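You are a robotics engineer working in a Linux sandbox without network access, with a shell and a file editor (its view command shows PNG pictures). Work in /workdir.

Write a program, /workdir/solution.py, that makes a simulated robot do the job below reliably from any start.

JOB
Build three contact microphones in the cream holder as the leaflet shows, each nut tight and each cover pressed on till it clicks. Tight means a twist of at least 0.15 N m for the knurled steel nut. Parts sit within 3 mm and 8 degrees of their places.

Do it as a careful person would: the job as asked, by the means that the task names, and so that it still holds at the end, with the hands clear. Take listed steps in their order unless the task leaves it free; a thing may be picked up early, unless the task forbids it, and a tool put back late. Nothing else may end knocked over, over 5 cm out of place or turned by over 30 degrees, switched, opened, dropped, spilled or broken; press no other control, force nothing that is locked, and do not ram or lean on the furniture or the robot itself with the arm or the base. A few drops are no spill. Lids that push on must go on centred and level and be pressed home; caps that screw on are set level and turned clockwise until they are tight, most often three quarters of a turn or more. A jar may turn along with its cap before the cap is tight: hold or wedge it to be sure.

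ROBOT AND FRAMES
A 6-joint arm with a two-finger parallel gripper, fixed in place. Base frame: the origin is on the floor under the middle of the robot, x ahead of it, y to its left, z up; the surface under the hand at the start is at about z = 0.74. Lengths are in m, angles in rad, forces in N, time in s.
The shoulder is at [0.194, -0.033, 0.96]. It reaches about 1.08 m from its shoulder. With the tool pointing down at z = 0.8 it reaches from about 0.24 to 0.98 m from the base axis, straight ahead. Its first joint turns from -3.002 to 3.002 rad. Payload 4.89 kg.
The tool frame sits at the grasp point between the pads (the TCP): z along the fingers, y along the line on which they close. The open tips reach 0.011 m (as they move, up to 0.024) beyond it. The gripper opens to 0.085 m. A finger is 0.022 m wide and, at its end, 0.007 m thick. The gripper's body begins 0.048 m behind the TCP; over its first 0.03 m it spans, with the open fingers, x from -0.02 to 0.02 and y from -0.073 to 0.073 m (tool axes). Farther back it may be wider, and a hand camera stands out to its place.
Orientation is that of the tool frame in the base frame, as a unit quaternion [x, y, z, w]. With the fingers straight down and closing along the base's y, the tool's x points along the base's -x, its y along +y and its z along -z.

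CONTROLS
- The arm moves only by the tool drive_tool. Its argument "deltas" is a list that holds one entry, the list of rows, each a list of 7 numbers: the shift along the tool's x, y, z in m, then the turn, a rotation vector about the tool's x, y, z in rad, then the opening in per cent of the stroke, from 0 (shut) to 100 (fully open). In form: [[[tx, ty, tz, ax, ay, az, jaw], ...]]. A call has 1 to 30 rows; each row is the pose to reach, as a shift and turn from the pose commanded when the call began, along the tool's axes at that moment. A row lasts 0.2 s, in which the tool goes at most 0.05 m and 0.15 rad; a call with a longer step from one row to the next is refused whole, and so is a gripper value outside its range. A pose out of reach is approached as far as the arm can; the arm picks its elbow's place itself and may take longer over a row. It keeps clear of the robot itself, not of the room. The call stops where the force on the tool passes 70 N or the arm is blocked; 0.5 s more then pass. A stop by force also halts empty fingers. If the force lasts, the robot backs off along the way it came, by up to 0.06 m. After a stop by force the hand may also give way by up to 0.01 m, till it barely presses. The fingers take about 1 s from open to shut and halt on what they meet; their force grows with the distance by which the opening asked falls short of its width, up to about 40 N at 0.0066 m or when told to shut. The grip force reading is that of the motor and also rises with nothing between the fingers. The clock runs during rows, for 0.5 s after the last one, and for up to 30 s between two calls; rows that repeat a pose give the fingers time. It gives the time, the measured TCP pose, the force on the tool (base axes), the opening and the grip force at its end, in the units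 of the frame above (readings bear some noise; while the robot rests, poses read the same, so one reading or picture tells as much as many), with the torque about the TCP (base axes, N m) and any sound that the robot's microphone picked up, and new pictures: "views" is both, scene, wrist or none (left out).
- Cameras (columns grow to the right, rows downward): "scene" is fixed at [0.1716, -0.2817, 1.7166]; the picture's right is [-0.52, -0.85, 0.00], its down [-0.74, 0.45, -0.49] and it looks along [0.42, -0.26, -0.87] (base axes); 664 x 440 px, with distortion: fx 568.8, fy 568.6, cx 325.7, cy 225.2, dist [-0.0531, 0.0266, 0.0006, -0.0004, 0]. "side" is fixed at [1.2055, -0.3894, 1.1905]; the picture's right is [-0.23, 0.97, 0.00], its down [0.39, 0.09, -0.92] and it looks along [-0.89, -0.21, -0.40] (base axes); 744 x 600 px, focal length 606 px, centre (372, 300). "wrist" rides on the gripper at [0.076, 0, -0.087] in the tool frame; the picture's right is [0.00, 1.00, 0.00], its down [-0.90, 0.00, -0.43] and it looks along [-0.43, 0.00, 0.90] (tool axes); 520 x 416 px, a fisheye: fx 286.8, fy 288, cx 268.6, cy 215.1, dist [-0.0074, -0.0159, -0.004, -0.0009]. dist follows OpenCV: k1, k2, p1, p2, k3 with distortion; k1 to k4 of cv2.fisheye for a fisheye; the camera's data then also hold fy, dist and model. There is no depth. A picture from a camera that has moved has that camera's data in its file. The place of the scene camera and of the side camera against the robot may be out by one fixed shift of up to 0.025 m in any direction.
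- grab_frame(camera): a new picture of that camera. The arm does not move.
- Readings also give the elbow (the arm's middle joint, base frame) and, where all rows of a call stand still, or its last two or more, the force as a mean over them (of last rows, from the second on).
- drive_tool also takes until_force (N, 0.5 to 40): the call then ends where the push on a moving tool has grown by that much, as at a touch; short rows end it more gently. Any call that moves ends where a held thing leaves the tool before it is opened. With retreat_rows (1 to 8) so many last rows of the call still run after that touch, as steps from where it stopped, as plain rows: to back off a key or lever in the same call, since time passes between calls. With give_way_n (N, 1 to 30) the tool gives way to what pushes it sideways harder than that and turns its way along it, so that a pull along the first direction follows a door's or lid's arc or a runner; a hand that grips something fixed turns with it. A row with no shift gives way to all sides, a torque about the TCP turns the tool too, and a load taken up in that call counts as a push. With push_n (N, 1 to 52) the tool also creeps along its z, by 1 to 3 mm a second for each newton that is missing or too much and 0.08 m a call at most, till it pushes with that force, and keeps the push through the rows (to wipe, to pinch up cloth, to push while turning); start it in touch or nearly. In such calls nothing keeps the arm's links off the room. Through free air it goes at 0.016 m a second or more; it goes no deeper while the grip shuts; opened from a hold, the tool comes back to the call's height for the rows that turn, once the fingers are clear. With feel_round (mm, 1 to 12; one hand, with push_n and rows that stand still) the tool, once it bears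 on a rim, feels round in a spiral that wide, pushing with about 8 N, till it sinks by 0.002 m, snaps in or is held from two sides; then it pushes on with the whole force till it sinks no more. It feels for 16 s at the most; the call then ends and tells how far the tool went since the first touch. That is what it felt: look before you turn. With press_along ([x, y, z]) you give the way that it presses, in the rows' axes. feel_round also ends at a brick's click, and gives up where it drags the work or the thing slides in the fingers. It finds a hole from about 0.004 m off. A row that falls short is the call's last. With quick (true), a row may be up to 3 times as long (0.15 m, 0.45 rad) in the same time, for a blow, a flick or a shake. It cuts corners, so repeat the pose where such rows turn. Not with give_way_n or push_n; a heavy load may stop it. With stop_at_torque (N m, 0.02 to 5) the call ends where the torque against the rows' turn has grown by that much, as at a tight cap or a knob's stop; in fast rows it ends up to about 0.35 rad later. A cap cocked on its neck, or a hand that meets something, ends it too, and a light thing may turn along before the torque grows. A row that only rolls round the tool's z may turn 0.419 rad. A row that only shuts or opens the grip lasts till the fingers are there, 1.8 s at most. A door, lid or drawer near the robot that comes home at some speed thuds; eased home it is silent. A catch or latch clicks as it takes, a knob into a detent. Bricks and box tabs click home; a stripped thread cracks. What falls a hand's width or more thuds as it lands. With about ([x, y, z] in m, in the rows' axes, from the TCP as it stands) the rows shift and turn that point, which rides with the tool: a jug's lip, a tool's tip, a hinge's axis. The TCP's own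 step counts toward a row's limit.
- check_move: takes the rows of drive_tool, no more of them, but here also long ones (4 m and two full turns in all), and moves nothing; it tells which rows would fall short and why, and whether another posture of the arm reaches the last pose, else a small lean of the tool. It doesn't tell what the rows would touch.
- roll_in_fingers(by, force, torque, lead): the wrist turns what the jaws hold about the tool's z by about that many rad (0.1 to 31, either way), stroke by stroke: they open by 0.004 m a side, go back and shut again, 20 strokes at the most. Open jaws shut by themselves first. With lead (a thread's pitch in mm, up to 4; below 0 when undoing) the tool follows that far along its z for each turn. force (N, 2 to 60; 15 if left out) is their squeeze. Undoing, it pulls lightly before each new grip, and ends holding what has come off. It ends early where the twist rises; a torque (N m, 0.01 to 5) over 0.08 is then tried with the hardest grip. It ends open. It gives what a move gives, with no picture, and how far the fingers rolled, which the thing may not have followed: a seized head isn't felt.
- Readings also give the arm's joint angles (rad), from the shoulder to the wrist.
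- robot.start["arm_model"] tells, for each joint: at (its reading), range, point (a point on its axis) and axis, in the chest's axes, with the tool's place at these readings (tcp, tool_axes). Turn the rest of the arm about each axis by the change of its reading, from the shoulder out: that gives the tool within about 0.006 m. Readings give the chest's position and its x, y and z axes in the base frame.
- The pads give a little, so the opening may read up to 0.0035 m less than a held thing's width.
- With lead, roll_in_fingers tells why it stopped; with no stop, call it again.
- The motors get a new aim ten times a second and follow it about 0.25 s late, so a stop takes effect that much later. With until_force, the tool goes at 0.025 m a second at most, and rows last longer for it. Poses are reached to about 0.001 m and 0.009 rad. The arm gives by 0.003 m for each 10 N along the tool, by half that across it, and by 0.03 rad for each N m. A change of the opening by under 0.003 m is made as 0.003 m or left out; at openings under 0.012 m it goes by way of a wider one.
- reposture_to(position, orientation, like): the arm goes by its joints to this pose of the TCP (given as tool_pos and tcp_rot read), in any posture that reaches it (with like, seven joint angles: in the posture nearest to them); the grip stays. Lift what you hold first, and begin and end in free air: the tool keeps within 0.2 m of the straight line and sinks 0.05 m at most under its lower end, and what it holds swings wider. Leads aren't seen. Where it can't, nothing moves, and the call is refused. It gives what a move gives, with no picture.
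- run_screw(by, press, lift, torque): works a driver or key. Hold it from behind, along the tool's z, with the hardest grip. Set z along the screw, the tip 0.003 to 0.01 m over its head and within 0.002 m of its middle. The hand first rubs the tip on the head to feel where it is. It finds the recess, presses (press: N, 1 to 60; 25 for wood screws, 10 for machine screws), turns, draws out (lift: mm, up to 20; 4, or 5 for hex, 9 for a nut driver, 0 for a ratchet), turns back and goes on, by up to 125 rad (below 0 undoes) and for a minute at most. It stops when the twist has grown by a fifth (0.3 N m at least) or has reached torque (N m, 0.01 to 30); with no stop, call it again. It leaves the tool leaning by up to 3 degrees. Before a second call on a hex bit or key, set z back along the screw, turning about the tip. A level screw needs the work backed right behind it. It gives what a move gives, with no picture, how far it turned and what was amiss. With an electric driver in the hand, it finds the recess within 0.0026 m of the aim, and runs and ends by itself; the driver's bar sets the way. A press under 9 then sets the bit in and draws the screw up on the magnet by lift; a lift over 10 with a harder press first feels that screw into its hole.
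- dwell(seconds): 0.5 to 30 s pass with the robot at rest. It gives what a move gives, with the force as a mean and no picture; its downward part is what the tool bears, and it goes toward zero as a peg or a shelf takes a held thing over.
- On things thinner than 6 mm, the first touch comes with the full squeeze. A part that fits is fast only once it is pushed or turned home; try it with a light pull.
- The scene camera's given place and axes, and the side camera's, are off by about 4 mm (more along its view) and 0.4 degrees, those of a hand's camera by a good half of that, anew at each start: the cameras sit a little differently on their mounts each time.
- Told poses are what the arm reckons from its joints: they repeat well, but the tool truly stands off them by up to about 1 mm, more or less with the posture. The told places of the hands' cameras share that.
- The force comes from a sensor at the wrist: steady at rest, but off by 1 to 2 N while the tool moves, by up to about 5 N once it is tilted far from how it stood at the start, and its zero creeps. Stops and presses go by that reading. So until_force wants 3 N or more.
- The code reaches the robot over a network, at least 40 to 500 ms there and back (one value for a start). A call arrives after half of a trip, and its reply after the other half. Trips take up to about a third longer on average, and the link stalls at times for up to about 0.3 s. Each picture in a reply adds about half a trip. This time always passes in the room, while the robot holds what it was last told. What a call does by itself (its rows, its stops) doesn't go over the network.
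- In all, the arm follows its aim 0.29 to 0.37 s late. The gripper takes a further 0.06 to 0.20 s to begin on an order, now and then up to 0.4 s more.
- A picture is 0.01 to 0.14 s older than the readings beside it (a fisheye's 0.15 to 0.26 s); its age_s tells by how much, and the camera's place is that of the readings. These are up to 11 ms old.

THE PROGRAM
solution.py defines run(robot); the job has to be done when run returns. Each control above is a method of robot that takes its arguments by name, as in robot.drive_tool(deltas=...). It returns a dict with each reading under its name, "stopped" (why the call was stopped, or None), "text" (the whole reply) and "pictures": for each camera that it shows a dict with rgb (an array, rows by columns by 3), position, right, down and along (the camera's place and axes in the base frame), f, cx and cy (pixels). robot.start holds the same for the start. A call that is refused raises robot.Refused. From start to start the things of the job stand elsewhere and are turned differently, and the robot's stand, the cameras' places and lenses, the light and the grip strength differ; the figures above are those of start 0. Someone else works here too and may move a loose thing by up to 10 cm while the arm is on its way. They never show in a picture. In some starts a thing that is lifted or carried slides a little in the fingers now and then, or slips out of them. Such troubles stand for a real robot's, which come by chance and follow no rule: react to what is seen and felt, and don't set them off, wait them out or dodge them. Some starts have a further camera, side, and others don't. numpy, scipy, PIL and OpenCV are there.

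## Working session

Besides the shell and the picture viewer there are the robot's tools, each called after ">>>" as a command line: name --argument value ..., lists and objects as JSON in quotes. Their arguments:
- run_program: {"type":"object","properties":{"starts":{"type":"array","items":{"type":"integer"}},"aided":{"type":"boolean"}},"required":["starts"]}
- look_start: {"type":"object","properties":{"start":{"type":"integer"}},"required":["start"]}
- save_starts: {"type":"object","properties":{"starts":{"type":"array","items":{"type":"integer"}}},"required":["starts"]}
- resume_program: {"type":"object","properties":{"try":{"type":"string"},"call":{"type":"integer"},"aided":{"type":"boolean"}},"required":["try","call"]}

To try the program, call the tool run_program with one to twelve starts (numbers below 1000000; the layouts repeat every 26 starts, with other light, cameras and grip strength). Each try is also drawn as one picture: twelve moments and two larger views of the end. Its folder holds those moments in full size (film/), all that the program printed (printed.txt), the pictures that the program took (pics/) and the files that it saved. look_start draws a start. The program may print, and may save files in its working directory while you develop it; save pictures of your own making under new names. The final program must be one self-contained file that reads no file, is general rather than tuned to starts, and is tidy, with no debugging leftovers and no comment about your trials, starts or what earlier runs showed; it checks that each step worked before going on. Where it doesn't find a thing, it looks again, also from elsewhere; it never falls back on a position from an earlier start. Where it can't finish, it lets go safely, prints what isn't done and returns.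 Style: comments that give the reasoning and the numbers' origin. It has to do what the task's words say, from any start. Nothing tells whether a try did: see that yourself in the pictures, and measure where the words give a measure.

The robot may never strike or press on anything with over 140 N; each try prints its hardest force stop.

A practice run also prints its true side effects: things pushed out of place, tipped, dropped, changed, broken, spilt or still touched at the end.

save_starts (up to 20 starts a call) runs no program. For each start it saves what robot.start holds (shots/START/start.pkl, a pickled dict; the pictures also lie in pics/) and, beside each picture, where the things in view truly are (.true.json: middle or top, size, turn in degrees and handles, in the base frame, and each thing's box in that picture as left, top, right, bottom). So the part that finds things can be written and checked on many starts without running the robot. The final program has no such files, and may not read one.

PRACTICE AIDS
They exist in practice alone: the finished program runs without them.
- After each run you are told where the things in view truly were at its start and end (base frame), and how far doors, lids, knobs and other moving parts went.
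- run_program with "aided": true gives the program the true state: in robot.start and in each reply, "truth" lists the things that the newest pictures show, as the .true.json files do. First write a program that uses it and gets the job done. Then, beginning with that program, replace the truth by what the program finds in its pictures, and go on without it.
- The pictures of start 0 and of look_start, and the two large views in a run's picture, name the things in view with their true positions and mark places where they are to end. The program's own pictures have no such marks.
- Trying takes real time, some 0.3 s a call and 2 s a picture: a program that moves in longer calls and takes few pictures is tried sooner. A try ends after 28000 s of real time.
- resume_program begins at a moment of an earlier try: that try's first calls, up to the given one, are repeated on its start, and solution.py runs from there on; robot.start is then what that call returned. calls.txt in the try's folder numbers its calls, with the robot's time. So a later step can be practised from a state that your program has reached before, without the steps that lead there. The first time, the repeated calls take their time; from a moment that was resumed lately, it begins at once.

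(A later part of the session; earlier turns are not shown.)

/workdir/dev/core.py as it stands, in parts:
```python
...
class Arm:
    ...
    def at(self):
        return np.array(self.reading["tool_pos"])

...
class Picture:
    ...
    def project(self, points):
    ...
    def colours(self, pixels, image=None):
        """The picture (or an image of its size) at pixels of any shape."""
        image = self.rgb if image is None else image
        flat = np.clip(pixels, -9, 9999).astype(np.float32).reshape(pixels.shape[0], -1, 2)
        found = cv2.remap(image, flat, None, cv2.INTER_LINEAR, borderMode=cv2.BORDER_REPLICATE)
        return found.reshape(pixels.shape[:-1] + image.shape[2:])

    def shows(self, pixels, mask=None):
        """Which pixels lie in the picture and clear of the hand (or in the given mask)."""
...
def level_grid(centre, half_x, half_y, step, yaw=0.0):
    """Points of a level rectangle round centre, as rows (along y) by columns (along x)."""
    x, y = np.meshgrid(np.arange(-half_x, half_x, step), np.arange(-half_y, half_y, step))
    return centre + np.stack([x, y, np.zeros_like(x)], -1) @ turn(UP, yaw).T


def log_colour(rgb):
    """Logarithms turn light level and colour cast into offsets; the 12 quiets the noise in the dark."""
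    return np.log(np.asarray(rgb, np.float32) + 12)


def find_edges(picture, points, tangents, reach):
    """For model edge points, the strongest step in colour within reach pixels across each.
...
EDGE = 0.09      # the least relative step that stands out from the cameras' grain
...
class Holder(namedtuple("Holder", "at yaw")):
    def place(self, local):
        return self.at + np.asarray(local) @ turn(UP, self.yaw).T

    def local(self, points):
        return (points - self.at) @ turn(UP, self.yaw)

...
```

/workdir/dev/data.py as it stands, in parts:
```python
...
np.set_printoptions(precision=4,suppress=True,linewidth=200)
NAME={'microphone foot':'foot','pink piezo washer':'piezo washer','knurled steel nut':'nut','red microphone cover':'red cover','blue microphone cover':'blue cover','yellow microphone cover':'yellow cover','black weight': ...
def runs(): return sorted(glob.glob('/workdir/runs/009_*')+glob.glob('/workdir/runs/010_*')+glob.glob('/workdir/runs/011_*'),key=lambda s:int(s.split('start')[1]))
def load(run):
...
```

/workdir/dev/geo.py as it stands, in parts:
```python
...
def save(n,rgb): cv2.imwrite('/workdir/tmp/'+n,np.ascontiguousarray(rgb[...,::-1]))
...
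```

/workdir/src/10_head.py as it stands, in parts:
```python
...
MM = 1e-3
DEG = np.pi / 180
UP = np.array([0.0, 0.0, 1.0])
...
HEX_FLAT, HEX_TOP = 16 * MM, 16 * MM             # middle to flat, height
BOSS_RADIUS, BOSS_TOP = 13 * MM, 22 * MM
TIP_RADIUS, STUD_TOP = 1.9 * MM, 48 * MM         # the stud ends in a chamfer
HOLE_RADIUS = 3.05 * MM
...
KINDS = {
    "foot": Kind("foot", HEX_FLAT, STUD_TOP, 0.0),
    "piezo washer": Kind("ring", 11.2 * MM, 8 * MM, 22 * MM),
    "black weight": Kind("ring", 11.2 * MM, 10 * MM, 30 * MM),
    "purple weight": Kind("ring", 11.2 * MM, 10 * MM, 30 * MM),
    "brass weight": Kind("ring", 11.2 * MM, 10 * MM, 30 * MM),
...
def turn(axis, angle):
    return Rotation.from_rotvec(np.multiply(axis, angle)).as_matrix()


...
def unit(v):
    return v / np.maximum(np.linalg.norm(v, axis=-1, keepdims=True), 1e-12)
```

View /workdir/tmp/a.png

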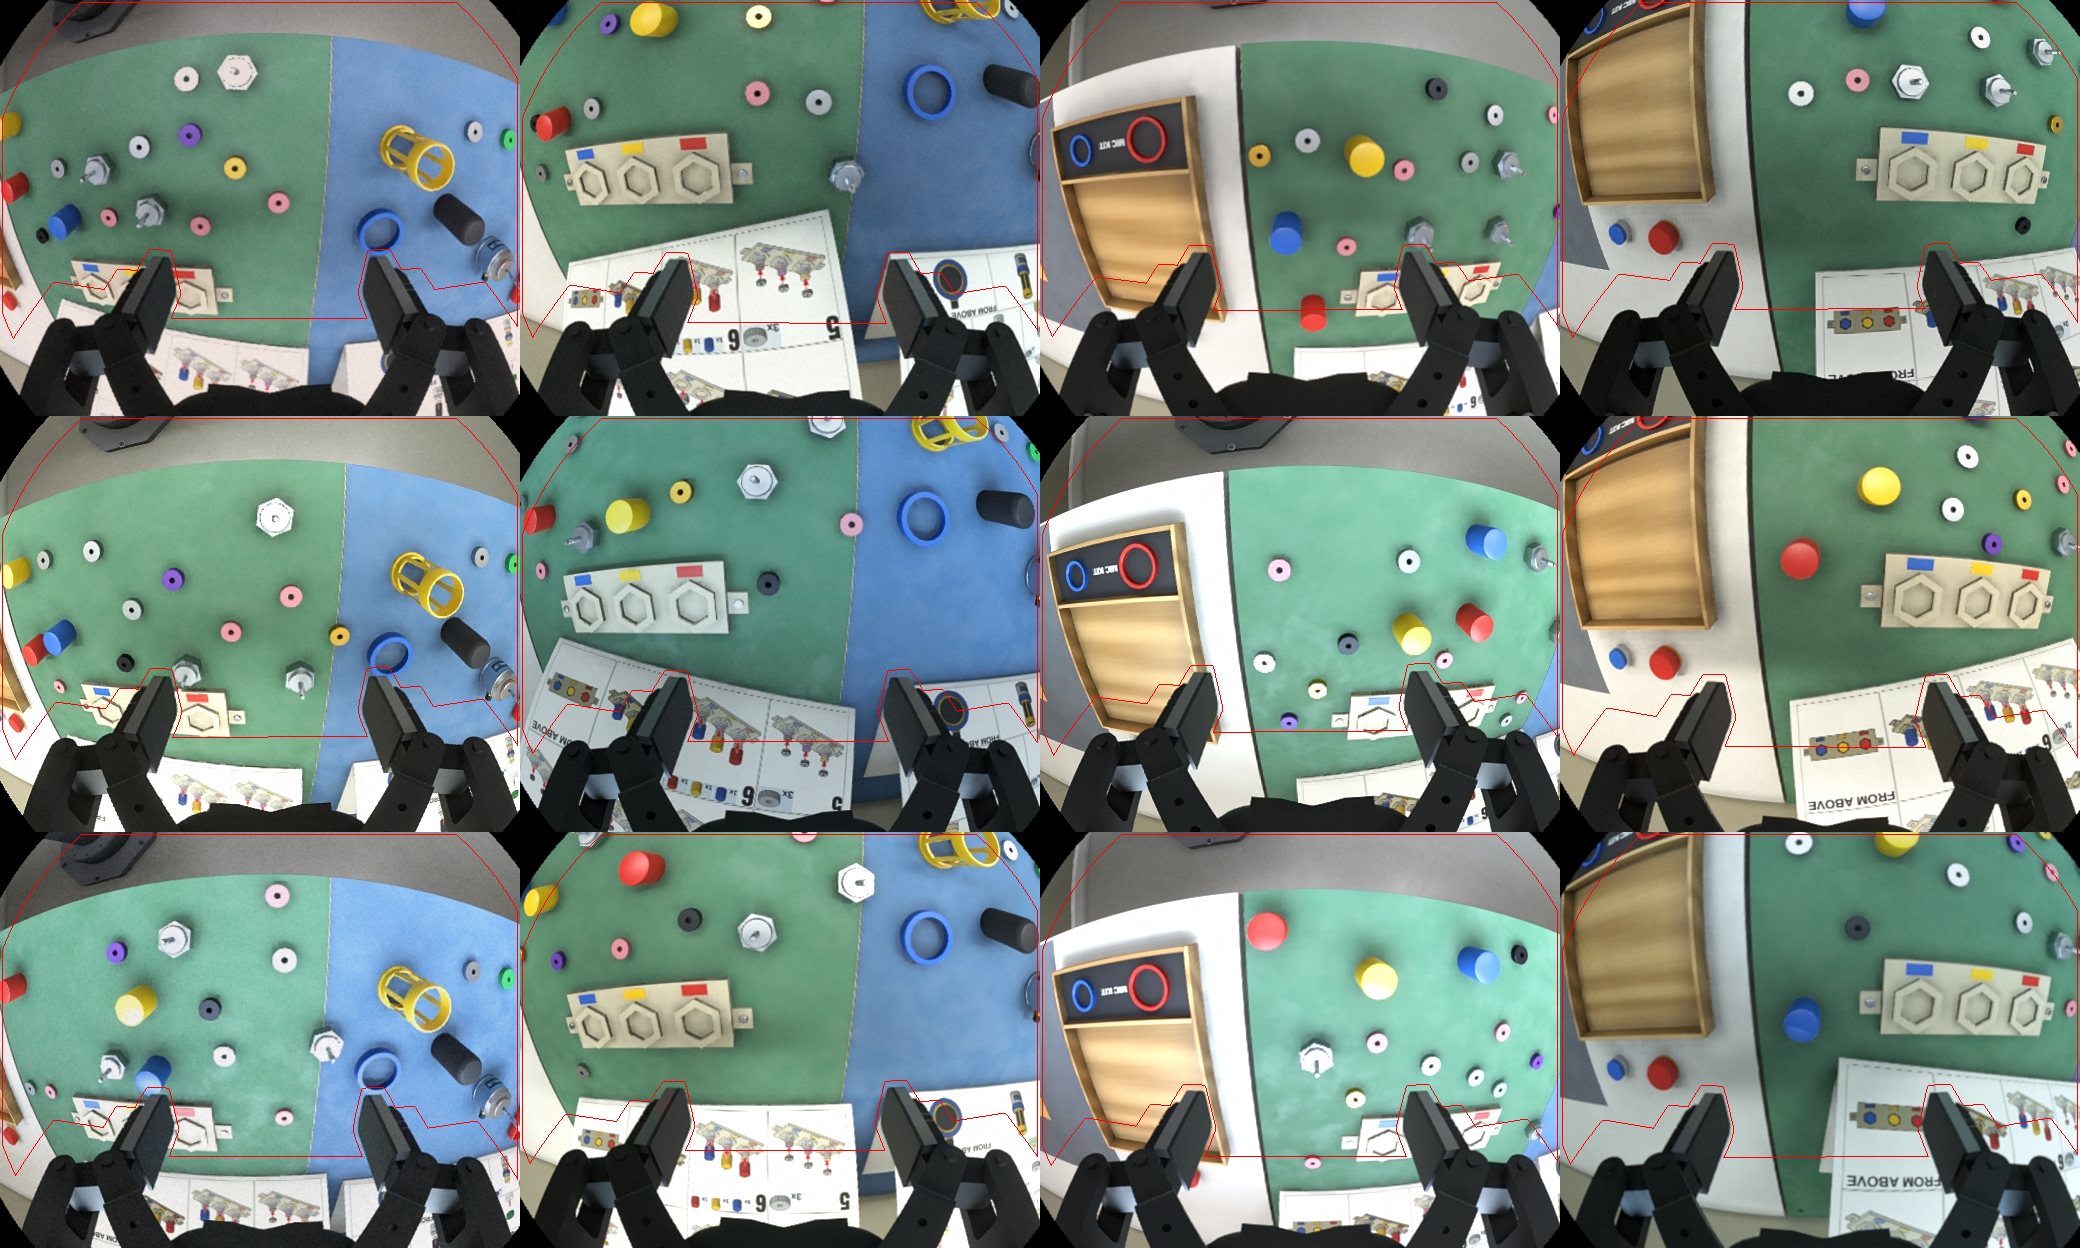

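```bash
cd /workdir && cat > src/50_parts.py <<'E'
# ------------------------------------------------------------------------------------ the parts

class Part(namedtuple("Part", "name at yaw score", defaults=(0.0, 0.0))):
    """An upright part. at is the middle of its underside, yaw the bearing of a foot's flat,
    and score the share of its edges that the pictures confirm."""

    @property
    def kind(self):
        return KINDS[self.name]


def circle(radius, z, count):
    """Points, tangents and outward normals of a level circle."""
    angle = np.arange(count) * 2 * np.pi / count
    out = np.stack([np.cos(angle), np.sin(angle), 0 * angle], 1)
    return out * radius + z * UP, np.cross(UP, out), out


def hexagon(flat, z, yaw):
    """The same for a level hexagon, without its corners."""
    _, tangents, out = (np.repeat(a @ turn(UP, yaw).T, 5, 0) for a in circle(1, 0, 6))
    along = np.tile(np.linspace(-0.4, 0.4, 5), 6)[:, None]
    return (out + tangents * along) * flat + z * UP, tangents, out


def part_edges(part, picture):
    """Points (from the part's underside) and tangents of the edges that the picture can show."""
    kind, eye = part.kind, picture.at - part.at
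    edges = []

    def prism(top, bottom):
        points, tangents, out = top
        low = points * (1, 1, 0) + bottom * UP
        # The foot of a side counts where that side is seen 4 pixels tall, clear of its top edge.
        gap = ((eye - low) * out).sum(1) / eye[2] * (points[0, 2] - bottom)
        tall = gap * picture.lens["f"] / np.linalg.norm(eye) > 4
        edges.extend([(points, tangents), (low[tall], tangents[tall])])

    def flanks(radius, low, high):
        """The two outlines of an upright cylinder, where it is seen from the side."""
        if np.hypot(*eye[:2]) > 2 * radius + 0.2 * eye[2]:
            side = unit(np.cross(UP, eye)) * radius
            points = [sign * side + z * UP for sign in (-1, 1) for z in np.linspace(low, high, 6)[1:-1]]
            edges.append((np.array(points), np.tile(UP, (8, 1))))

    if kind.shape == "foot":
        prism(hexagon(HEX_FLAT, HEX_TOP, part.yaw), 0)
        points, tangents = edges[0]
        # The boss hides the far edges of the hexagon.
        behind = points + (eye - points) * (BOSS_TOP - HEX_TOP) / (eye[2] - HEX_TOP)
        seen = np.hypot(*behind.T[:2]) > BOSS_RADIUS + 1.5 * MM
        edges[0] = points[seen], tangents[seen]
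        edges.append(circle(BOSS_RADIUS, BOSS_TOP, 24)[:2])
        flanks(STUD_RADIUS, BOSS_TOP, STUD_TOP)
    else:
        prism(circle(kind.radius, kind.height, 32), 0)
        if kind.shape == "ring":
            edges.append(circle(HOLE_RADIUS, kind.height, 12)[:2])
        else:
            flanks(kind.radius, 0, kind.height)
    return [np.concatenate(column) for column in zip(*edges)]


def fit_part(part, pictures, reaches=(3, 2, 1.5)):
    """Shift and turn a part till its edges lie on those in the pictures; reaches are in pixels."""
    for reach in reaches:
        rows, errors, shown = [], [], 0
        for picture in pictures:
            points, tangents = part_edges(part, picture)
            pixels, normals, height = find_edges(picture, part.at + points, tangents, reach)
            now = picture.project(part.at + points)
            shown += picture.shows(now).sum()
            # How the edges move in the picture for 1 mm along x, along y, and round the axis.
            spin = np.cross(UP, points) / HEX_FLAT * (part.kind.shape == "foot")
            slopes = [((picture.project(part.at + points + way * MM) - now) * normals).sum(1)
                      for way in (np.eye(3)[0], np.eye(3)[1], spin)]
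            rows.append(np.transpose(slopes)[height > EDGE])
            errors.append(((pixels - now) * normals).sum(1)[height > EDGE])
        rows, errors, move = np.concatenate(rows), np.concatenate(errors), np.zeros(3)
        for _ in range(6):      # reweighted, so that shadows and reflections drop out
            weight = 1 / (1 + ((errors - rows @ move) / (0.3 * reach)) ** 2)
            move = np.linalg.solve(rows.T * weight @ rows + 0.05 * np.eye(3), rows.T * weight @ errors)
        score = (abs(errors - rows @ move) < 0.8).sum() / max(shown, 25)
        part = Part(part.name, part.at + move * (MM, MM, 0), part.yaw + move[2] * MM / HEX_FLAT, score)
    return part


def roundness(pictures, grid, radius):
    """For each point of a level grid, how well a circle round it runs along edges: 1 at best."""
    step = np.linalg.norm(grid[0, 1] - grid[0, 0])
    size = int(radius / step) + 3
    z = np.add.outer(1j * np.arange(-size, size + 1), np.arange(-size, size + 1))
    band = np.exp(-((abs(z) * step - radius) / (0.7 * MM)) ** 2)
    # With doubled angles, a step from dark to light counts like one from light to dark.
    kernel = band / band.sum() * np.exp(2j * np.angle(z))
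    total, views = 0.0, 0.0
    for picture in pictures:
        pixels = picture.project(grid)
        shown = picture.shows(pixels).astype(np.float32)
        flat = cv2.GaussianBlur(log_colour(picture.colours(pixels)), (0, 0), 0.8)
        slope = cv2.Sobel(flat, -1, 1, 0) + 1j * cv2.Sobel(flat, -1, 0, 1)
        field = (slope ** 2).sum(2) / ((abs(slope) ** 2).sum(2) + 0.5) * shown
        total += cv2.filter2D(field.real, -1, kernel.real) + cv2.filter2D(field.imag, -1, kernel.imag)
        views += cv2.filter2D(shown, -1, abs(kernel))
    return total / np.maximum(views, 1.0)


def find_shapes(pictures, centre, half_x, half_y):
    """All upright feet, rings and covers on a rectangle of the table, the clearest first."""
    step, found = 1.2 * MM, []
    # One name stands for each shape; the colours come later. A foot is spotted by its hexagon.
    for name, radius, z in (("foot", 16.8 * MM, HEX_TOP), ("purple weight", 11.5 * MM, 9 * MM),
                            ("red cover", 16.3 * MM, 38 * MM)):
        grid = level_grid(centre + z * UP, half_x, half_y, step)
        score = roundness(pictures, grid, radius)
        peaks = (score == cv2.dilate(score, np.ones((13, 13)))) & (score > 0.3)
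        for top, s in zip(grid[peaks], score[peaks]):
            seen = [p for p in pictures if p.shows(p.project(top))]
            if not seen: continue
            guesses = ([Part(name, top - z * UP, yaw * DEG) for yaw in (0, 15, 30, 45)] if name == "foot" else
                       [Part(n, top - z * UP) for n in ("piezo washer", name, "nut")] if z < 0.01 else [Part(name, top - z * UP)])
            found.append((max((fit_part(guess, seen) for guess in guesses), key=lambda part: part.score), s, len(seen)))
    return found


E
sed -i 's/^TIP_RADIUS, STUD_TOP = .*/STUD_RADIUS, STUD_TOP = 2.5 * MM, 48 * MM/' src/10_head.py
cat > /tmp/t.py <<'E'
from data import *
import time
R=[]
for run in runs():
    h,pics,T,s=load(run)
    P=[p for t,p in pics if t.startswith('survey')]
    t0=time.time()
    F=find_shapes(P,h.place((0,.11,0)),.36,.24)
    out={'true':[],'wrongshape':[],'false':[]}
    for part,s,n in F:
        d=[np.hypot(*(part.at-c)[:2]) for _,c,_ in T]; k=np.argmin(d)
        if d[k]<0.004 and KINDS[T[k][0]].shape==part.kind.shape: out['true'].append((part,s,n,T[k],d[k]))
        elif d[k]<0.025: out['wrongshape'].append((part,s,n,T[k],d[k]))
        else: out['false'].append((part,s,n,None,0))
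    R.append(out)
    print(run.split('/')[-1],f'{time.time()-t0:.1f}s',len(F),'true',len(out['true']),
      ' '.join(f"{sh}:{min([o[0].score for o in out['true'] if o[0].kind.shape==sh]+[9]):.2f}/{min([o[1] for o in out['true'] if o[0].kind.shape==sh]+[9]):.2f}" for sh in ('foot','ring','cover')),
      'maxerr %.1f'%(1e3*max(o[4] for o in out['true'])),
      'wrong',[(o[0].kind.shape,o[3][0],round(float(o[0].score),2)) for o in sorted(out['wrongshape'],key=lambda o:-o[0].score)[:1]],
      'false',[(o[0].kind.shape,tuple(float(v) for v in h.local(o[0].at)[:2].round(2)),round(float(o[0].score),2)) for o in sorted(out['false'],key=lambda o:-o[0].score)[:3]])
E
./py /tmp/t.py
```

```text
010_start0 1.8s 43 true 15 foot:0.84/0.65 ring:0.85/0.71 cover:0.95/0.78 maxerr 0.8 wrong [('foot', 'yellow cover', 0.31)] false [('ring', (0.31, 0.18), 0.39), ('ring', (-0.12, 0.0), 0.38), ('ring', (-0.1, 0.04), 0.38)]
010_start1 1.7s 43 true 15 foot:0.75/0.45 ring:0.81/0.65 cover:0.89/0.79 maxerr 0.8 wrong [('ring', 'foot', 0.34)] false [('foot', (0.0, 0.0), 0.42), ('cover', (0.3, 0.21), 0.42), ('ring', (0.12, 0.0), 0.41)]
010_start2 1.8s 41 true 15 foot:0.77/0.63 ring:0.81/0.61 cover:0.90/0.74 maxerr 1.2 wrong [('foot', 'red cover', 0.29)] false [('foot', (0.07, 0.0), 0.42), ('ring', (-0.12, 0.0), 0.42), ('foot', (0.31, 0.19), 0.4)]
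009_start3 2.0s 47 true 15 foot:0.84/0.62 ring:0.91/0.74 cover:0.87/0.80 maxerr 1.1 wrong [('foot', 'red cover', 0.23)] false [('ring', (-0.12, 0.0), 0.43), ('foot', (0.31, 0.19), 0.4), ('ring', (-0.1, 0.04), 0.39)]
010_start4 1.7s 38 true 15 foot:0.80/0.50 ring:0.89/0.74 cover:0.87/0.80 maxerr 1.1 wrong [('ring', 'foot', 0.36)] false [('ring', (0.12, 0.0), 0.43), ('foot', (0.0, 0.0), 0.42), ('foot', (0.07, 0.0), 0.4)]
010_start5 1.8s 33 true 15 foot:0.79/0.58 ring:0.89/0.67 cover:0.87/0.73 maxerr 1.8 wrong [('foot', 'yellow cover', 0.26)] false [('foot', (0.31, 0.19), 0.44), ('ring', (0.12, 0.0), 0.4), ('ring', (-0.12, 0.0), 0.4)]
010_start6 1.8s 37 true 15 foot:0.82/0.55 ring:0.86/0.69 cover:0.93/0.70 maxerr 0.9 wrong [('cover', 'foot', 0.26)] false [('ring', (-0.12, 0.0), 0.45), ('foot', (-0.0, 0.0), 0.44), ('ring', (0.12, 0.0), 0.4)]
010_start7 1.9s 41 true 15 foot:0.75/0.50 ring:0.88/0.66 cover:0.92/0.76 maxerr 1.1 wrong [('ring', 'foot', 0.39)] false [('foot', (0.31, 0.19), 0.43), ('foot', (-0.0, 0.0), 0.41), ('ring', (0.32, 0.2), 0.4)]
010_start8 1.9s 46 true 15 foot:0.80/0.58 ring:0.88/0.71 cover:0.92/0.78 maxerr 1.3 wrong [('foot', 'red cover', 0.27)] false [('ring', (0.12, 0.0), 0.41), ('foot', (-0.0, 0.0), 0.41), ('ring', (0.32, 0.2), 0.4)]
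010_start9 1.8s 37 true 15 foot:0.84/0.55 ring:0.88/0.65 cover:0.92/0.78 maxerr 1.5 wrong [('foot', 'red cover', 0.27)] false [('foot', (0.31, 0.19), 0.47), ('foot', (0.0, 0.0), 0.43), ('ring', (0.12, 0.0), 0.41)]
009_start10 1.8s 40 true 15 foot:0.77/0.48 ring:0.81/0.68 cover:0.74/0.61 maxerr 1.1 wrong [('foot', 'red cover', 0.26)] false [('ring', (0.12, 0.0), 0.41), ('foot', (0.31, 0.19), 0.39), ('cover', (0.34, 0.19), 0.39)]
010_start11 1.8s 42 true 15 foot:0.70/0.54 ring:0.83/0.65 cover:0.91/0.70 maxerr 0.7 wrong [('foot', 'red cover', 0.31)] false [('ring', (-0.12, 0.0), 0.41), ('foot', (0.31, 0.2), 0.39), ('ring', (-0.1, 0.04), 0.37)]
010_start12 1.9s 46 true 15 foot:0.69/0.67 ring:0.85/0.76 cover:0.94/0.81 maxerr 1.1 wrong [('ring', 'foot', 0.4)] false [('ring', (0.31, 0.2), 0.45), ('foot', (0.31, 0.19), 0.45), ('cover', (0.34, 0.19), 0.41)]
010_start13 1.9s 37 true 15 foot:0.77/0.52 ring:0.82/0.67 cover:0.91/0.75 maxerr 1.2 wrong [('foot', 'red cover', 0.27)] false [('ring', (-0.12, 0.0), 0.41), ('ring', (0.12, 0.0), 0.41), ('foot', (-0.07, 0.0), 0.41)]
```

```bash
cd /workdir && cat > /tmp/t.py <<'E'
from data import *
D={}
rows=[]
for run in runs():
    h,pics,T,s=load(run)
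    P=[p for t,p in pics if t.startswith('survey')]
    row={}
    for name,c,yaw in T:
        if name=='foot': continue
        part=fit_part(Part(name,np.r_[c[:2],h.at[2]]),P)
        cols=[]
        for p in P:
            px=p.project(part.at+circle(7.2*MM,part.kind.height,16)[0])
            if p.shows(px).all(): cols.append(np.median(p.colours(px[None])[0],0))
        cols=np.array(cols); cols=cols[np.argsort(cols.sum(1))]
        D.setdefault(name,[]).append(cols)
        row.setdefault(name,[]).append(cols)
    im=np.full((30,15*6*14+15*6,3),0,np.uint8); x=0
    for name in KINDS:
        for cols in row.get(name,[]):
            for i,c in enumerate(cols): im[2:,x+i*14:x+i*14+14]=c
            x+=6*14+6
    rows.append(im)
save('a.png',np.vstack(rows)[:,:12*90])
pickle.dump(D,open('/tmp/cols.pkl','wb'))
for n,L in D.items():
    c=np.array([l[0] for l in L]); lg=log_colour(c)
    f=np.stack([lg[:,0]-lg[:,1],lg[:,2]-lg[:,1],lg.mean(1)],1)
    print(n.ljust(14),'views',min(map(len,L)),'min',f.min(0).round(2),'max',f.max(0).round(2))
E
./py /tmp/t.py
```

```text
piezo washer   views 2 min [0.03 0.03 5.01] max [0.42 0.16 5.49]
brass weight   views 2 min [ 0.09 -0.88  4.34] max [ 0.24 -0.71  5.19]
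purple weight  views 2 min [0.17 0.61 4.56] max [0.39 0.88 5.2 ]
black weight   views 2 min [-0.18 -0.08  3.71] max [0.01 0.13 4.37]
nut            views 2 min [-0.13 -0.08  4.8 ] max [0.02 0.09 5.59]
red cover      views 2 min [ 0.67 -0.15  4.46] max [ 1.1  -0.01  5.14]
yellow cover   views 2 min [ 0.   -1.3   4.89] max [ 0.19 -0.27  5.5 ]
blue cover     views 2 min [-0.58  0.25  4.54] max [-0.32  0.64  5.31]
```

View /workdir/tmp/a.png

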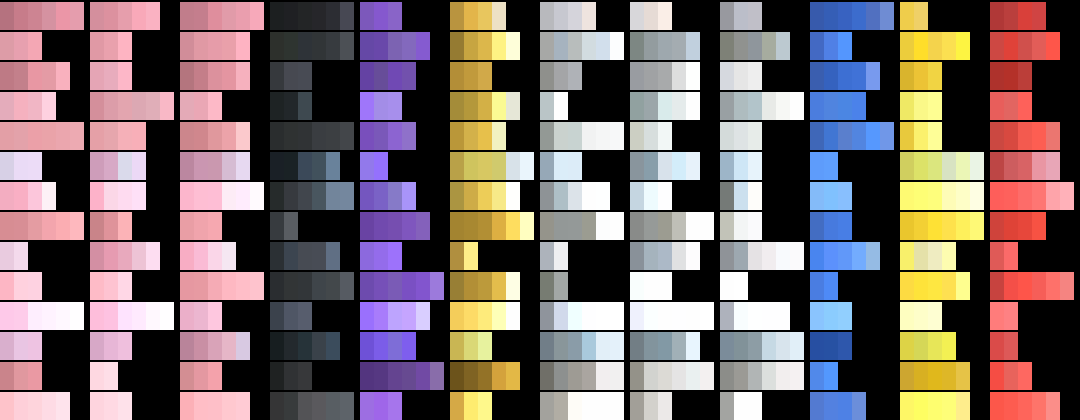

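```bash
cd /workdir && cat > /tmp/t.py <<'E'
from data import *
D={};G={}
def feat(c):
    lg=log_colour(c); return np.array([lg[0]-lg[1],lg[2]-lg[1],lg.mean()])
for run in runs():
    h,pics,T,s=load(run)
    P=[p for t,p in pics if t.startswith('survey')]
    for name,c,yaw in T:
        if name=='foot': continue
        part=fit_part(Part(name,np.r_[c[:2],h.at[2]]),P)
        tops=[];sides=[]
        for p in P:
            px=p.project(part.at+circle(7.2*MM,part.kind.height,16)[0])
            if not p.shows(px).all(): continue
            tops.append(np.median(p.colours(px[None])[0],0))
            eye=p.at-part.at
            pts,_,out=circle(part.kind.radius,part.kind.height/2,32)
            tall=((eye-pts)*out).sum(1)/np.linalg.norm(eye)**2*part.kind.height*p.lens['f']>3
            if tall.sum()>2: sides.append(p.colours(p.project(part.at+pts[tall])[None])[0])
        top=min(tops,key=np.sum)
        side=np.median(np.concatenate(sides),0) if sides else np.full(3,np.nan)
        g=[fit_part(part._replace(name=n),P).score for n in ('piezo washer','nut','purple weight')] if part.kind.shape=='ring' else [0,0,0]
        D.setdefault(name,[]).append(np.r_[feat(top),feat(side),g[0]-g[1],g[0]-g[2]])
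for n,L in D.items():
    f=np.array(L)
    print(n.ljust(14),'noside',np.isnan(f[:,3]).sum(),'min',np.nanmin(f,0).round(2),'\n'+' '*23,'max',np.nanmax(f,0).round(2),'\n'+' '*23,'med',np.nanmedian(f,0).round(2))
E
./py /tmp/t.py
```

```text
piezo washer   noside 0 min [ 0.03  0.03  5.01  0.17 -0.09  4.03  0.19  0.05] 
                        max [0.42 0.16 5.49 0.43 0.13 4.76 0.44 0.42] 
                        med [ 0.33  0.07  5.27  0.28 -0.    4.41  0.32  0.32]
brass weight   noside 0 min [ 0.09 -0.88  4.34 -0.19 -1.18  3.69  0.1  -0.17] 
                        max [ 0.24 -0.71  5.19  0.03 -0.86  4.25  0.27  0.03] 
                        med [ 0.19 -0.76  4.87 -0.05 -0.99  3.99  0.15 -0.07]
purple weight  noside 0 min [ 0.17  0.61  4.56  0.04  0.52  3.81  0.1  -0.22] 
                        max [ 0.39  0.88  5.2   0.24  0.83  4.35  0.31 -0.01] 
                        med [ 0.3   0.75  4.92  0.13  0.66  4.01  0.21 -0.11]
black weight   noside 0 min [-0.18 -0.08  3.71 -0.65 -0.24  2.95 -0.16 -0.21] 
                        max [ 0.01  0.13  4.37 -0.28 -0.02  3.54  0.13  0.01] 
                        med [-0.06  0.04  4.05 -0.42 -0.19  3.17 -0.02 -0.1 ]
nut            noside 0 min [-0.13 -0.08  4.8  -0.51 -0.25  3.99 -0.51 -0.14] 
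                        max [ 0.02  0.09  5.59 -0.24 -0.02  4.62 -0.19  0.12] 
                        med [-0.02  0.    5.13 -0.36 -0.16  4.23 -0.3  -0.02]
red cover      noside 0 min [ 0.67 -0.15  4.46  0.76 -0.26  4.08  0.    0.  ] 
                        max [ 1.1  -0.01  5.14  0.97 -0.11  4.72  0.    0.  ] 
                        med [ 0.95 -0.05  4.76  0.9  -0.2   4.31  0.    0.  ]
yellow cover   noside 0 min [ 0.   -1.3   4.89  0.02 -1.52  4.45  0.    0.  ] 
                        max [ 0.19 -0.27  5.5   0.18 -1.12  4.86  0.    0.  ] 
                        med [ 0.09 -0.95  5.13  0.11 -1.31  4.58  0.    0.  ]
blue cover     noside 0 min [-0.58  0.25  4.54 -0.69  0.47  4.15  0.    0.  ] 
                        max [-0.32  0.64  5.31 -0.47  0.61  4.71  0.    0.  ] 
                        med [-0.42  0.53  4.95 -0.63  0.51  4.41  0.    0.  ]
```

```bash
cd /workdir && cat runs/008_start0/solution.py | sed -n '38,200p'; cut -c1-250 runs/008_start0/printed.txt | sed 's/stopped in row/STOP/' | head -60
```

```text
    n=int(np.ceil(abs(ang)/step));a.jaw=w/.085*100
    rows=[[0,0,dz*k/n,0,0,ang*k/n,a.jaw] for k in range(1,n+1)]
    r=a.r.drive_tool(deltas=[rows],views='none',**kw)
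    a.cp=a.cp+a.cR@[0,0,dz];a.cR=a.cR@Rz(ang)
    a.note('spin %.2f'%ang,r);print('   q7',r['joint angles'][-1])
    if r['stopped']: a.sync()
    return r
def run(robot):
    a=A(robot)
    px,py=0.4356,-0.7507
    a.move([px,py,0.8212],Y(-90))
    spin(a,2.5,0.0004,0.0235,stop_at_torque=0.1)
    for k in range(7):
        a.move(w=0.033,hold=0)
        spin(a,-5.8,0,0.033)
        a.move(w=0.0235,hold=0)
        r=spin(a,5.8,0.00092,0.0235,stop_at_torque=0.1)
        tr(a)
        if r['stopped']: break
    a.move(w=0.033,hold=0)
    a.move([px,py,0.8155],Y(-90));a.move(w=0,hold=0);a.move(hold=2)
    for k in range(1,25):
        a.move(R=Y(-90-k*3.0),hold=2,tag='twist')
        if k%3==0: tr(a)
        if abs(a.last['wrist_torque'][2])>1: break
1  87.0 p [ 0.4355 -0.7507  0.8209] e [-0.1  0.  -0.3] [ 1.  1. -3.] F [0.1, -0.1, 0.2] T [0.0, 0.0, 0.0] w 0.0852 0.0 None 
2 spin 2.50 89.5 p [ 0.4356 -0.751   0.8209] e [ 0.  -0.3  0.1] [ 3. -4. -4.] F [0.2, 0.4, -0.4] T [-0.07, 0.0, 0.05] w 0.0236 15.0 None 
   q7 2.808
3  90.5 p [ 0.4356 -0.751   0.8209] e [ 0.  -0.3  0.1] [ 3. -4. -4.] F [0.0, 0.6, -0.1] T [-0.1, -0.02, 0.03] w 0.0332 0.0 None ['mean force: [0.08, 0.5, -0.19]']
4 spin -5.80 94.2 p [ 0.4359 -0.7505  0.8208] e [ 0.3  0.2 -0. ] [3. 0. 4.] F [0.7, 0.0, -0.2] T [-0.01, 0.08, 0.02] w 0.0332 0.0 None 
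   q7 -2.998
5  95.6 p [ 0.4358 -0.7505  0.8208] e [ 0.2  0.2 -0. ] [ 3.  0. -7.] F [0.0, 0.0, -0.1] T [-0.04, 0.03, 0.0] w 0.0244 3.9 None ['mean force: [0.3, 0.04, 0.02]']
6 spin 5.80 100.1 p [ 0.4354 -0.7509  0.8198] e [-0.2 -0.2 -0.1] [ 4. -0. -3.] F [-0.3, -0.2, 0.2] T [0.01, -0.06, 0.03] w 0.024 2.9 None 
   q7 2.806
     [('foot', 0.774, 57.0), ('sher', 0.776, -26.0), ('ight', 0.785, 114.0), (' nut', 0.799, -158.0)]
7  101.2 p [ 0.4354 -0.7509  0.8198] e [-0.2 -0.2 -0.1] [ 4. -0. -2.] F [-0.5, -0.1, 0.3] T [0.01, -0.09, 0.01] w 0.0328 0.1 None ['mean force: [-0.34, -0.1, 0.18]']
8 spin -5.80 104.8 p [ 0.4354 -0.7505  0.8198] e [-0.2  0.2 -0.1] [-0.  3.  3.] F [0.1, -0.3, -0.1] T [0.05, -0.02, 0.01] w 0.0328 0.0 None 
   q7 -2.998
9  105.9 p [ 0.4354 -0.7504  0.8198] e [-0.2  0.3 -0.1] [ 1.  2. -6.] F [0.1, 0.1, -0.2] T [-0.01, -0.06, 0.0] w 0.0244 0.5 None ['mean force: [0.13, 0.01, -0.3]']
10 spin 5.80 110.7 p [ 0.4355 -0.7509  0.819 ] e [-0.1 -0.2  0. ] [-2.  1. -3.] F [-0.2, 0.3, -0.2] T [-0.03, -0.08, 0.03] w 0.0248 38.1 None 
   q7 2.805
     [('foot', 0.774, 57.0), ('sher', 0.776, -26.0), ('ight', 0.785, 114.0), (' nut', 0.799, -115.0)]
11  111.9 p [ 0.4355 -0.7509  0.819 ] e [-0.1 -0.2  0. ] [-2.  1. -2.] F [-0.2, 0.0, -0.1] T [-0.01, -0.06, 0.01] w 0.0336 0.1 None ['mean force: [-0.21, 0.02, -0.35]']
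12 spin -5.80 115.5 p [ 0.4357 -0.7506  0.8188] e [ 0.1  0.1 -0.2] [-3. -0.  0.] F [-0.3, 0.2, -0.1] T [-0.04, -0.08, 0.0] w 0.0336 0.0 None 
   q7 -2.995
13  116.8 p [ 0.4356 -0.7507  0.8188] e [ 0.   0.  -0.2] [-2.  1. -1.] F [-1.0, 0.1, -0.1] T [-0.05, -0.12, 0.0] w 0.024 1.4 None ['mean force: [-0.69, 0.1, 0.03]']
14 spin 5.80 122.0 p [ 0.4356 -0.751   0.8179] e [ 0.  -0.3 -0.1] [ 2. -1. -4.] F [0.1, 0.5, 0.2] T [-0.11, 0.03, 0.05] w 0.0244 1.6 None 
   q7 2.808
     [('foot', 0.774, 57.0), ('sher', 0.776, -26.0), ('ight', 0.785, 114.0), (' nut', 0.798, -85.0)]
15  123.3 p [ 0.4356 -0.751   0.8179] e [ 0.  -0.3 -0.1] [ 2. -1. -4.] F [0.0, 0.4, 0.0] T [-0.08, 0.01, 0.02] w 0.0332 0.0 None ['mean force: [0.06, 0.37, 0.05]']
16 spin -5.80 127.0 p [ 0.4359 -0.7507  0.818 ] e [ 0.3  0.  -0. ] [ 1.  2. -1.] F [-0.4, 0.2, 0.1] T [-0.02, -0.08, 0.0] w 0.0332 0.1 None 
   q7 -2.995
17  128.0 p [ 0.4356 -0.7508  0.8179] e [ 0.  -0.1 -0.1] [ 1.  4. -1.] F [-0.8, 0.4, -0.4] T [-0.08, -0.07, 0.0] w 0.024 3.2 None ['mean force: [-0.52, 0.36, -0.04]']
18 spin 5.80 132.1 p [ 0.4355 -0.7511  0.8169] e [-0.1 -0.4 -0.2] [ 1. -3. -4.] F [-0.5, 0.4, 0.2] T [-0.09, -0.1, 0.03] w 0.024 2.0 None 
   q7 2.806
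     [('foot', 0.774, 57.0), ('sher', 0.776, -26.0), ('ight', 0.785, 114.0), (' nut', 0.797, -52.0)]
19  133.2 p [ 0.4355 -0.7511  0.8169] e [-0.1 -0.4 -0.2] [ 1. -3. -3.] F [-0.4, 0.5, 0.3] T [-0.08, -0.08, 0.01] w 0.0328 0.1 None ['mean force: [-0.38, 0.6, 0.25]']
20 spin -5.80 136.8 p [ 0.4355 -0.7509  0.8167] e [-0.1 -0.2 -0.4] [1. 2. 3.] F [0.4, 0.5, 0.3] T [-0.07, 0.02, 0.0] w 0.0328 0.1 None 
   q7 -2.998
21  137.9 p [ 0.4355 -0.7509  0.8167] e [-0.1 -0.2 -0.4] [ 1.  2. -1.] F [0.2, 0.7, 0.4] T [-0.12, 0.02, 0.0] w 0.0244 2.5 None ['mean force: [0.26, 0.51, 0.32]']
22 spin 5.80 143.6 p [ 0.4355 -0.7511  0.816 ] e [-0.1 -0.4 -0.2] [ 4. -0. -6.] F [-0.6, 1.0, 0.0] T [-0.14, -0.1, 0.02] w 0.0244 2.2 None 
   q7 2.808
     [('foot', 0.774, 57.0), ('sher', 0.776, -26.0), ('ight', 0.785, 114.0), (' nut', 0.796, -10.0)]
23  144.7 p [ 0.4355 -0.7511  0.816 ] e [-0.1 -0.4 -0.2] [ 4. -0. -4.] F [-0.5, 1.0, 0.0] T [-0.17, -0.11, 0.0] w 0.0332 0.1 None ['mean force: [-0.49, 1.03, 0.02]']
24 spin -5.80 148.3 p [ 0.4355 -0.7507  0.8156] e [-0.1  0.  -0.6] [-0.  3.  0.] F [-0.3, 0.2, -0.5] T [-0.03, -0.07, 0.01] w 0.0332 0.0 None 
   q7 -2.993
25  149.4 p [ 0.4356 -0.7507  0.8157] e [ 0.   0.  -0.5] [-0.  3. -3.] F [0.2, 0.5, -0.3] T [-0.08, -0.05, 0.01] w 0.024 1.6 None ['mean force: [-0.06, 0.24, -0.32]']
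26 spin 5.80 154.2 p [ 0.4357 -0.7509  0.8151] e [ 0.1 -0.2 -0.2] [ 4. -2. -6.] F [-0.2, 0.5, -0.5] T [-0.09, -0.05, 0.01] w 0.024 2.4 None 
   q7 2.808
     [('foot', 0.774, 57.0), ('sher', 0.776, -26.0), ('ight', 0.785, 114.0), (' nut', 0.795, 22.0)]
27  155.5 p [ 0.4357 -0.7509  0.8151] e [ 0.1 -0.2 -0.2] [ 4. -2. -6.] F [-0.2, 0.7, -0.1] T [-0.11, -0.03, 0.01] w 0.0328 0.0 None ['mean force: [-0.09, 0.42, -0.1]']
28 spin -5.80 159.2 p [ 0.4355 -0.7509  0.8149] e [-0.1 -0.2 -0.4] [ 3.  0. -1.] F [-0.1, -0.1, -0.1] T [0.0, -0.01, 0.02] w 0.0328 0.0 None 
   q7 -2.995
29  160.4 p [ 0.4357 -0.7509  0.8149] e [ 0.1 -0.2 -0.4] [ 3.  0. -1.] F [0.4, 0.4, -0.2] T [-0.04, -0.05, 0.02] w 0.0244 1.0 None ['mean force: [0.15, 0.32, -0.14]']
30 spin 5.80 162.9 p [ 0.4358 -0.751   0.8147] e [ 0.2 -0.3  0.3] [   0.    0. 2751.] F [-0.2, 1.0, 0.2] T [-0.16, -0.04, 0.0] w 0.0312 1.9 STOP 9: the torque grew by the amount asked; the commanded pose is now the measured one ['stopped in
   q7 0.052
     [('foot', 0.774, 63.0), ('sher', 0.776, -21.0), ('ight', 0.785, 118.0), (' nut', 0.794, -141.0)]
31  164.0 p [ 0.4358 -0.751   0.8144] e [ 0.   0.  -0.3] [0. 0. 3.] F [-0.1, 0.5, 0.3] T [-0.08, -0.02, -0.01] w 0.0332 0.1 None ['mean force: [-0.16, 0.64, 0.37]']
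32  165.3 p [ 0.4354 -0.7509  0.8156] e [-0.2 -0.2  0.1] [ 0.  0. -6.] F [-0.2, 0.1, -0.8] T [-0.02, -0.06, -0.01] w 0.0332 0.1 None 
33  166.5 p [ 0.4354 -0.7509  0.8156] e [-0.2 -0.2  0.1] [-1.  1. -6.] F [0.2, 0.0, -0.8] T [-0.01, -0.05, -0.03] w 0.0248 39.9 None ['mean force: [0.06, -0.01, -0.81]']
34  167.8 p [ 0.4354 -0.7509  0.8156] e [-0.2 -0.2  0.1] [-1.  1. -6.] F [0.4, 0.0, -0.8] T [-0.02, -0.05, -0.02] w 0.0248 39.9 None ['mean force: [0.31, -0.05, -0.71]']
35 twist 169.0 p [ 0.4354 -0.7509  0.8156] e [-0.2 -0.2  0.1] [-1.  1.  0.] F [-1.0, 0.9, 0.5] T [-0.1, -0.14, -0.02] w 0.0248 40.3 None ['mean force: [-0.72, 0.59, 0.29]']
36 twist 170.3 p [ 0.4354 -0.7509  0.8156] e [-0.2 -0.2  0.1] [0. 3. 6.] F [0.4, -0.1, -0.1] T [-0.02, -0.04, 0.2] w 0.0248 39.5 None ['mean force: [0.54, 0.01, -0.04]']
37 twist 171.5 p [ 0.4354 -0.7508  0.8156] e [-0.2 -0.1  0.1] [0. 3. 4.] F [0.4, 0.4, -0.1] T [-0.05, 0.01, 0.19] w 0.0248 40.2 None ['mean force: [0.19, 0.21, -0.16]']
     [('foot', 0.774, 57.0), ('sher', 0.776, -26.0), ('ight', 0.785, 113.0), (' nut', 0.794, -146.0)]
```

```bash
cd /workdir && tail -n +61 runs/008_start0/printed.txt | sed -E 's/p \[[^]]*\] e \[[^]]*\]//; s/None.*//' | cut -c1-160; grep -n "roll_in" runs/006_start0/solution.py; ./py - <<'E'
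import pickle
L=pickle.load(open('runs/008_start0/log.pkl','rb'))
print(L[29]['text'])
print([t for t in L[29]['truth'] if 'nut' in t['name']][:1])
E
```

```text
38 twist 172.8  [0. 3. 1.] F [-0.2, 0.3, 0.2] T [-0.07, -0.06, 0.09] w 0.0244 40.1 
39 twist 174.1  [ 0.  3. -2.] F [0.0, 0.4, 0.5] T [-0.08, -0.05, 0.01] w 0.0244 40.4 
40 twist 175.4  [0. 0. 3.] F [0.3, 0.3, -0.6] T [-0.06, -0.01, 0.1] w 0.024 39.3 
     [('foot', 0.774, 57.0), ('sher', 0.776, -26.0), ('ight', 0.785, 113.0), (' nut', 0.794, -146.0)]
41 twist 176.7  [1. 3. 6.] F [-0.1, 0.0, 0.1] T [-0.02, -0.06, 0.3] w 0.0236 39.5 
42 twist 177.9  [ 2.  1. 10.] F [0.2, 0.4, -0.3] T [-0.08, 0.0, 0.43] w 0.024 39.8 
43 twist 179.2  [ 0.  0. 13.] F [0.0, -0.1, -0.3] T [0.02, 0.0, 0.47] w 0.024 39.3 
     [('foot', 0.774, 57.0), ('sher', 0.776, -26.0), ('ight', 0.785, 113.0), (' nut', 0.794, -149.0)]
44 twist 180.5  [ 2.  1. 16.] F [-0.2, 1.0, -0.3] T [-0.13, -0.02, 0.53] w 0.0244 40.0 
45 twist 181.8  [ 2.  1. 13.] F [1.0, 0.8, -0.1] T [-0.1, 0.13, 0.42] w 0.0244 40.3 
46 twist 183.0  [ 2.  1. 11.] F [0.4, 0.4, 0.4] T [-0.08, 0.04, 0.36] w 0.0248 40.1 
     [('foot', 0.774, 57.0), ('sher', 0.776, -27.0), ('ight', 0.785, 113.0), (' nut', 0.794, -151.0)]
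47 twist 184.3  [2. 1. 8.] F [-0.2, 0.9, 0.3] T [-0.15, -0.05, 0.32] w 0.0248 39.7 
48 twist 185.6  [2. 1. 5.] F [-0.4, 0.1, -0.2] T [-0.01, -0.06, 0.33] w 0.0248 39.2 
49 twist 186.9  [2. 1. 5.] F [0.0, 0.4, 0.0] T [-0.07, -0.04, 0.26] w 0.0248 39.5 
     [('foot', 0.774, 57.0), ('sher', 0.776, -27.0), ('ight', 0.785, 113.0), (' nut', 0.794, -151.0)]
50 twist 188.2  [2. 1. 5.] F [-0.2, 0.1, -0.2] T [-0.04, -0.05, 0.18] w 0.0248 40.4 
51 twist 189.5  [2. 1. 5.] F [0.0, 0.5, 0.2] T [-0.01, -0.02, 0.15] w 0.0248 39.9 
52 twist 190.7  [2. 1. 4.] F [0.0, 1.4, 0.4] T [-0.21, -0.04, 0.1] w 0.0244 39.9 
     [('foot', 0.774, 57.0), ('sher', 0.776, -27.0), ('ight', 0.785, 113.0), (' nut', 0.794, -151.0)]
53 twist 192.1  [ 0.  0. -2.] F [0.3, 0.7, 0.4] T [-0.11, 0.02, 0.01] w 0.024 39.9 
54 twist 193.3  [0. 0. 5.] F [0.4, 0.4, -0.6] T [-0.07, 0.01, 0.15] w 0.024 39.6 
55 twist 194.6  [0. 0. 5.] F [0.5, 0.8, -0.4] T [-0.14, 0.03, 0.38] w 0.024 39.9 
     [('foot', 0.774, 57.0), ('sher', 0.776, -27.0), ('ight', 0.785, 113.0), (' nut', 0.794, -151.0)]
56 twist 195.9  [ 0.  0. 17.] F [-0.4, 0.7, -0.4] T [-0.1, -0.09, 0.46] w 0.024 39.9 
57 twist 197.1  [ 2.  0. 12.] F [0.4, 0.1, 0.2] T [-0.03, -0.01, 0.45] w 0.0244 40.2 
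58 twist 198.4  [-2. -2. 11.] F [0.7, 0.3, -0.1] T [-0.15, 0.05, 0.41] w 0.0248 39.6 
     [('foot', 0.774, 57.0), ('sher', 0.776, -27.0), ('ight', 0.785, 113.0), (' nut', 0.794, -152.0)]
43:        r=robot.roll_in_fingers(by=6.28,force=15,torque=0.2,lead=1.0)
clock: 162.9
tool_pos: [0.4358, -0.751, 0.8147]
tcp_rot: [0.613, 0.79, 0.0, 0.0]
force: [-0.2, 1.0, 0.2]
wrist_torque: [-0.16, -0.04, 0.0]
grip_width: 0.0312
grasp_force: 1.9
joint angles: [-1.267, 1.007, 0.0, 0.902, 1.911, 1.571, 0.052]
elbow: [0.174, -0.3411, 1.1871]
joints allow a turn about the tool's z of: [2.967, -2.967]
chest position: [0.0, 0.0, 0.9599]
chest axes: [[1.0, 0.0, 0.0], [0.0, 1.0, 0.0], [0.0, 0.0, 1.0]]
stopped in row 9: the torque grew by the amount asked; the commanded pose is now the measured one
[{'name': 'knurled steel nut', 'centre': [0.549, -0.555, 0.744], 'size': [0.025, 0.024, 0.009], 'yaw': 160.0, 'tilt': 0, 'foot_top_z': [0.74, 0.749]}]
```

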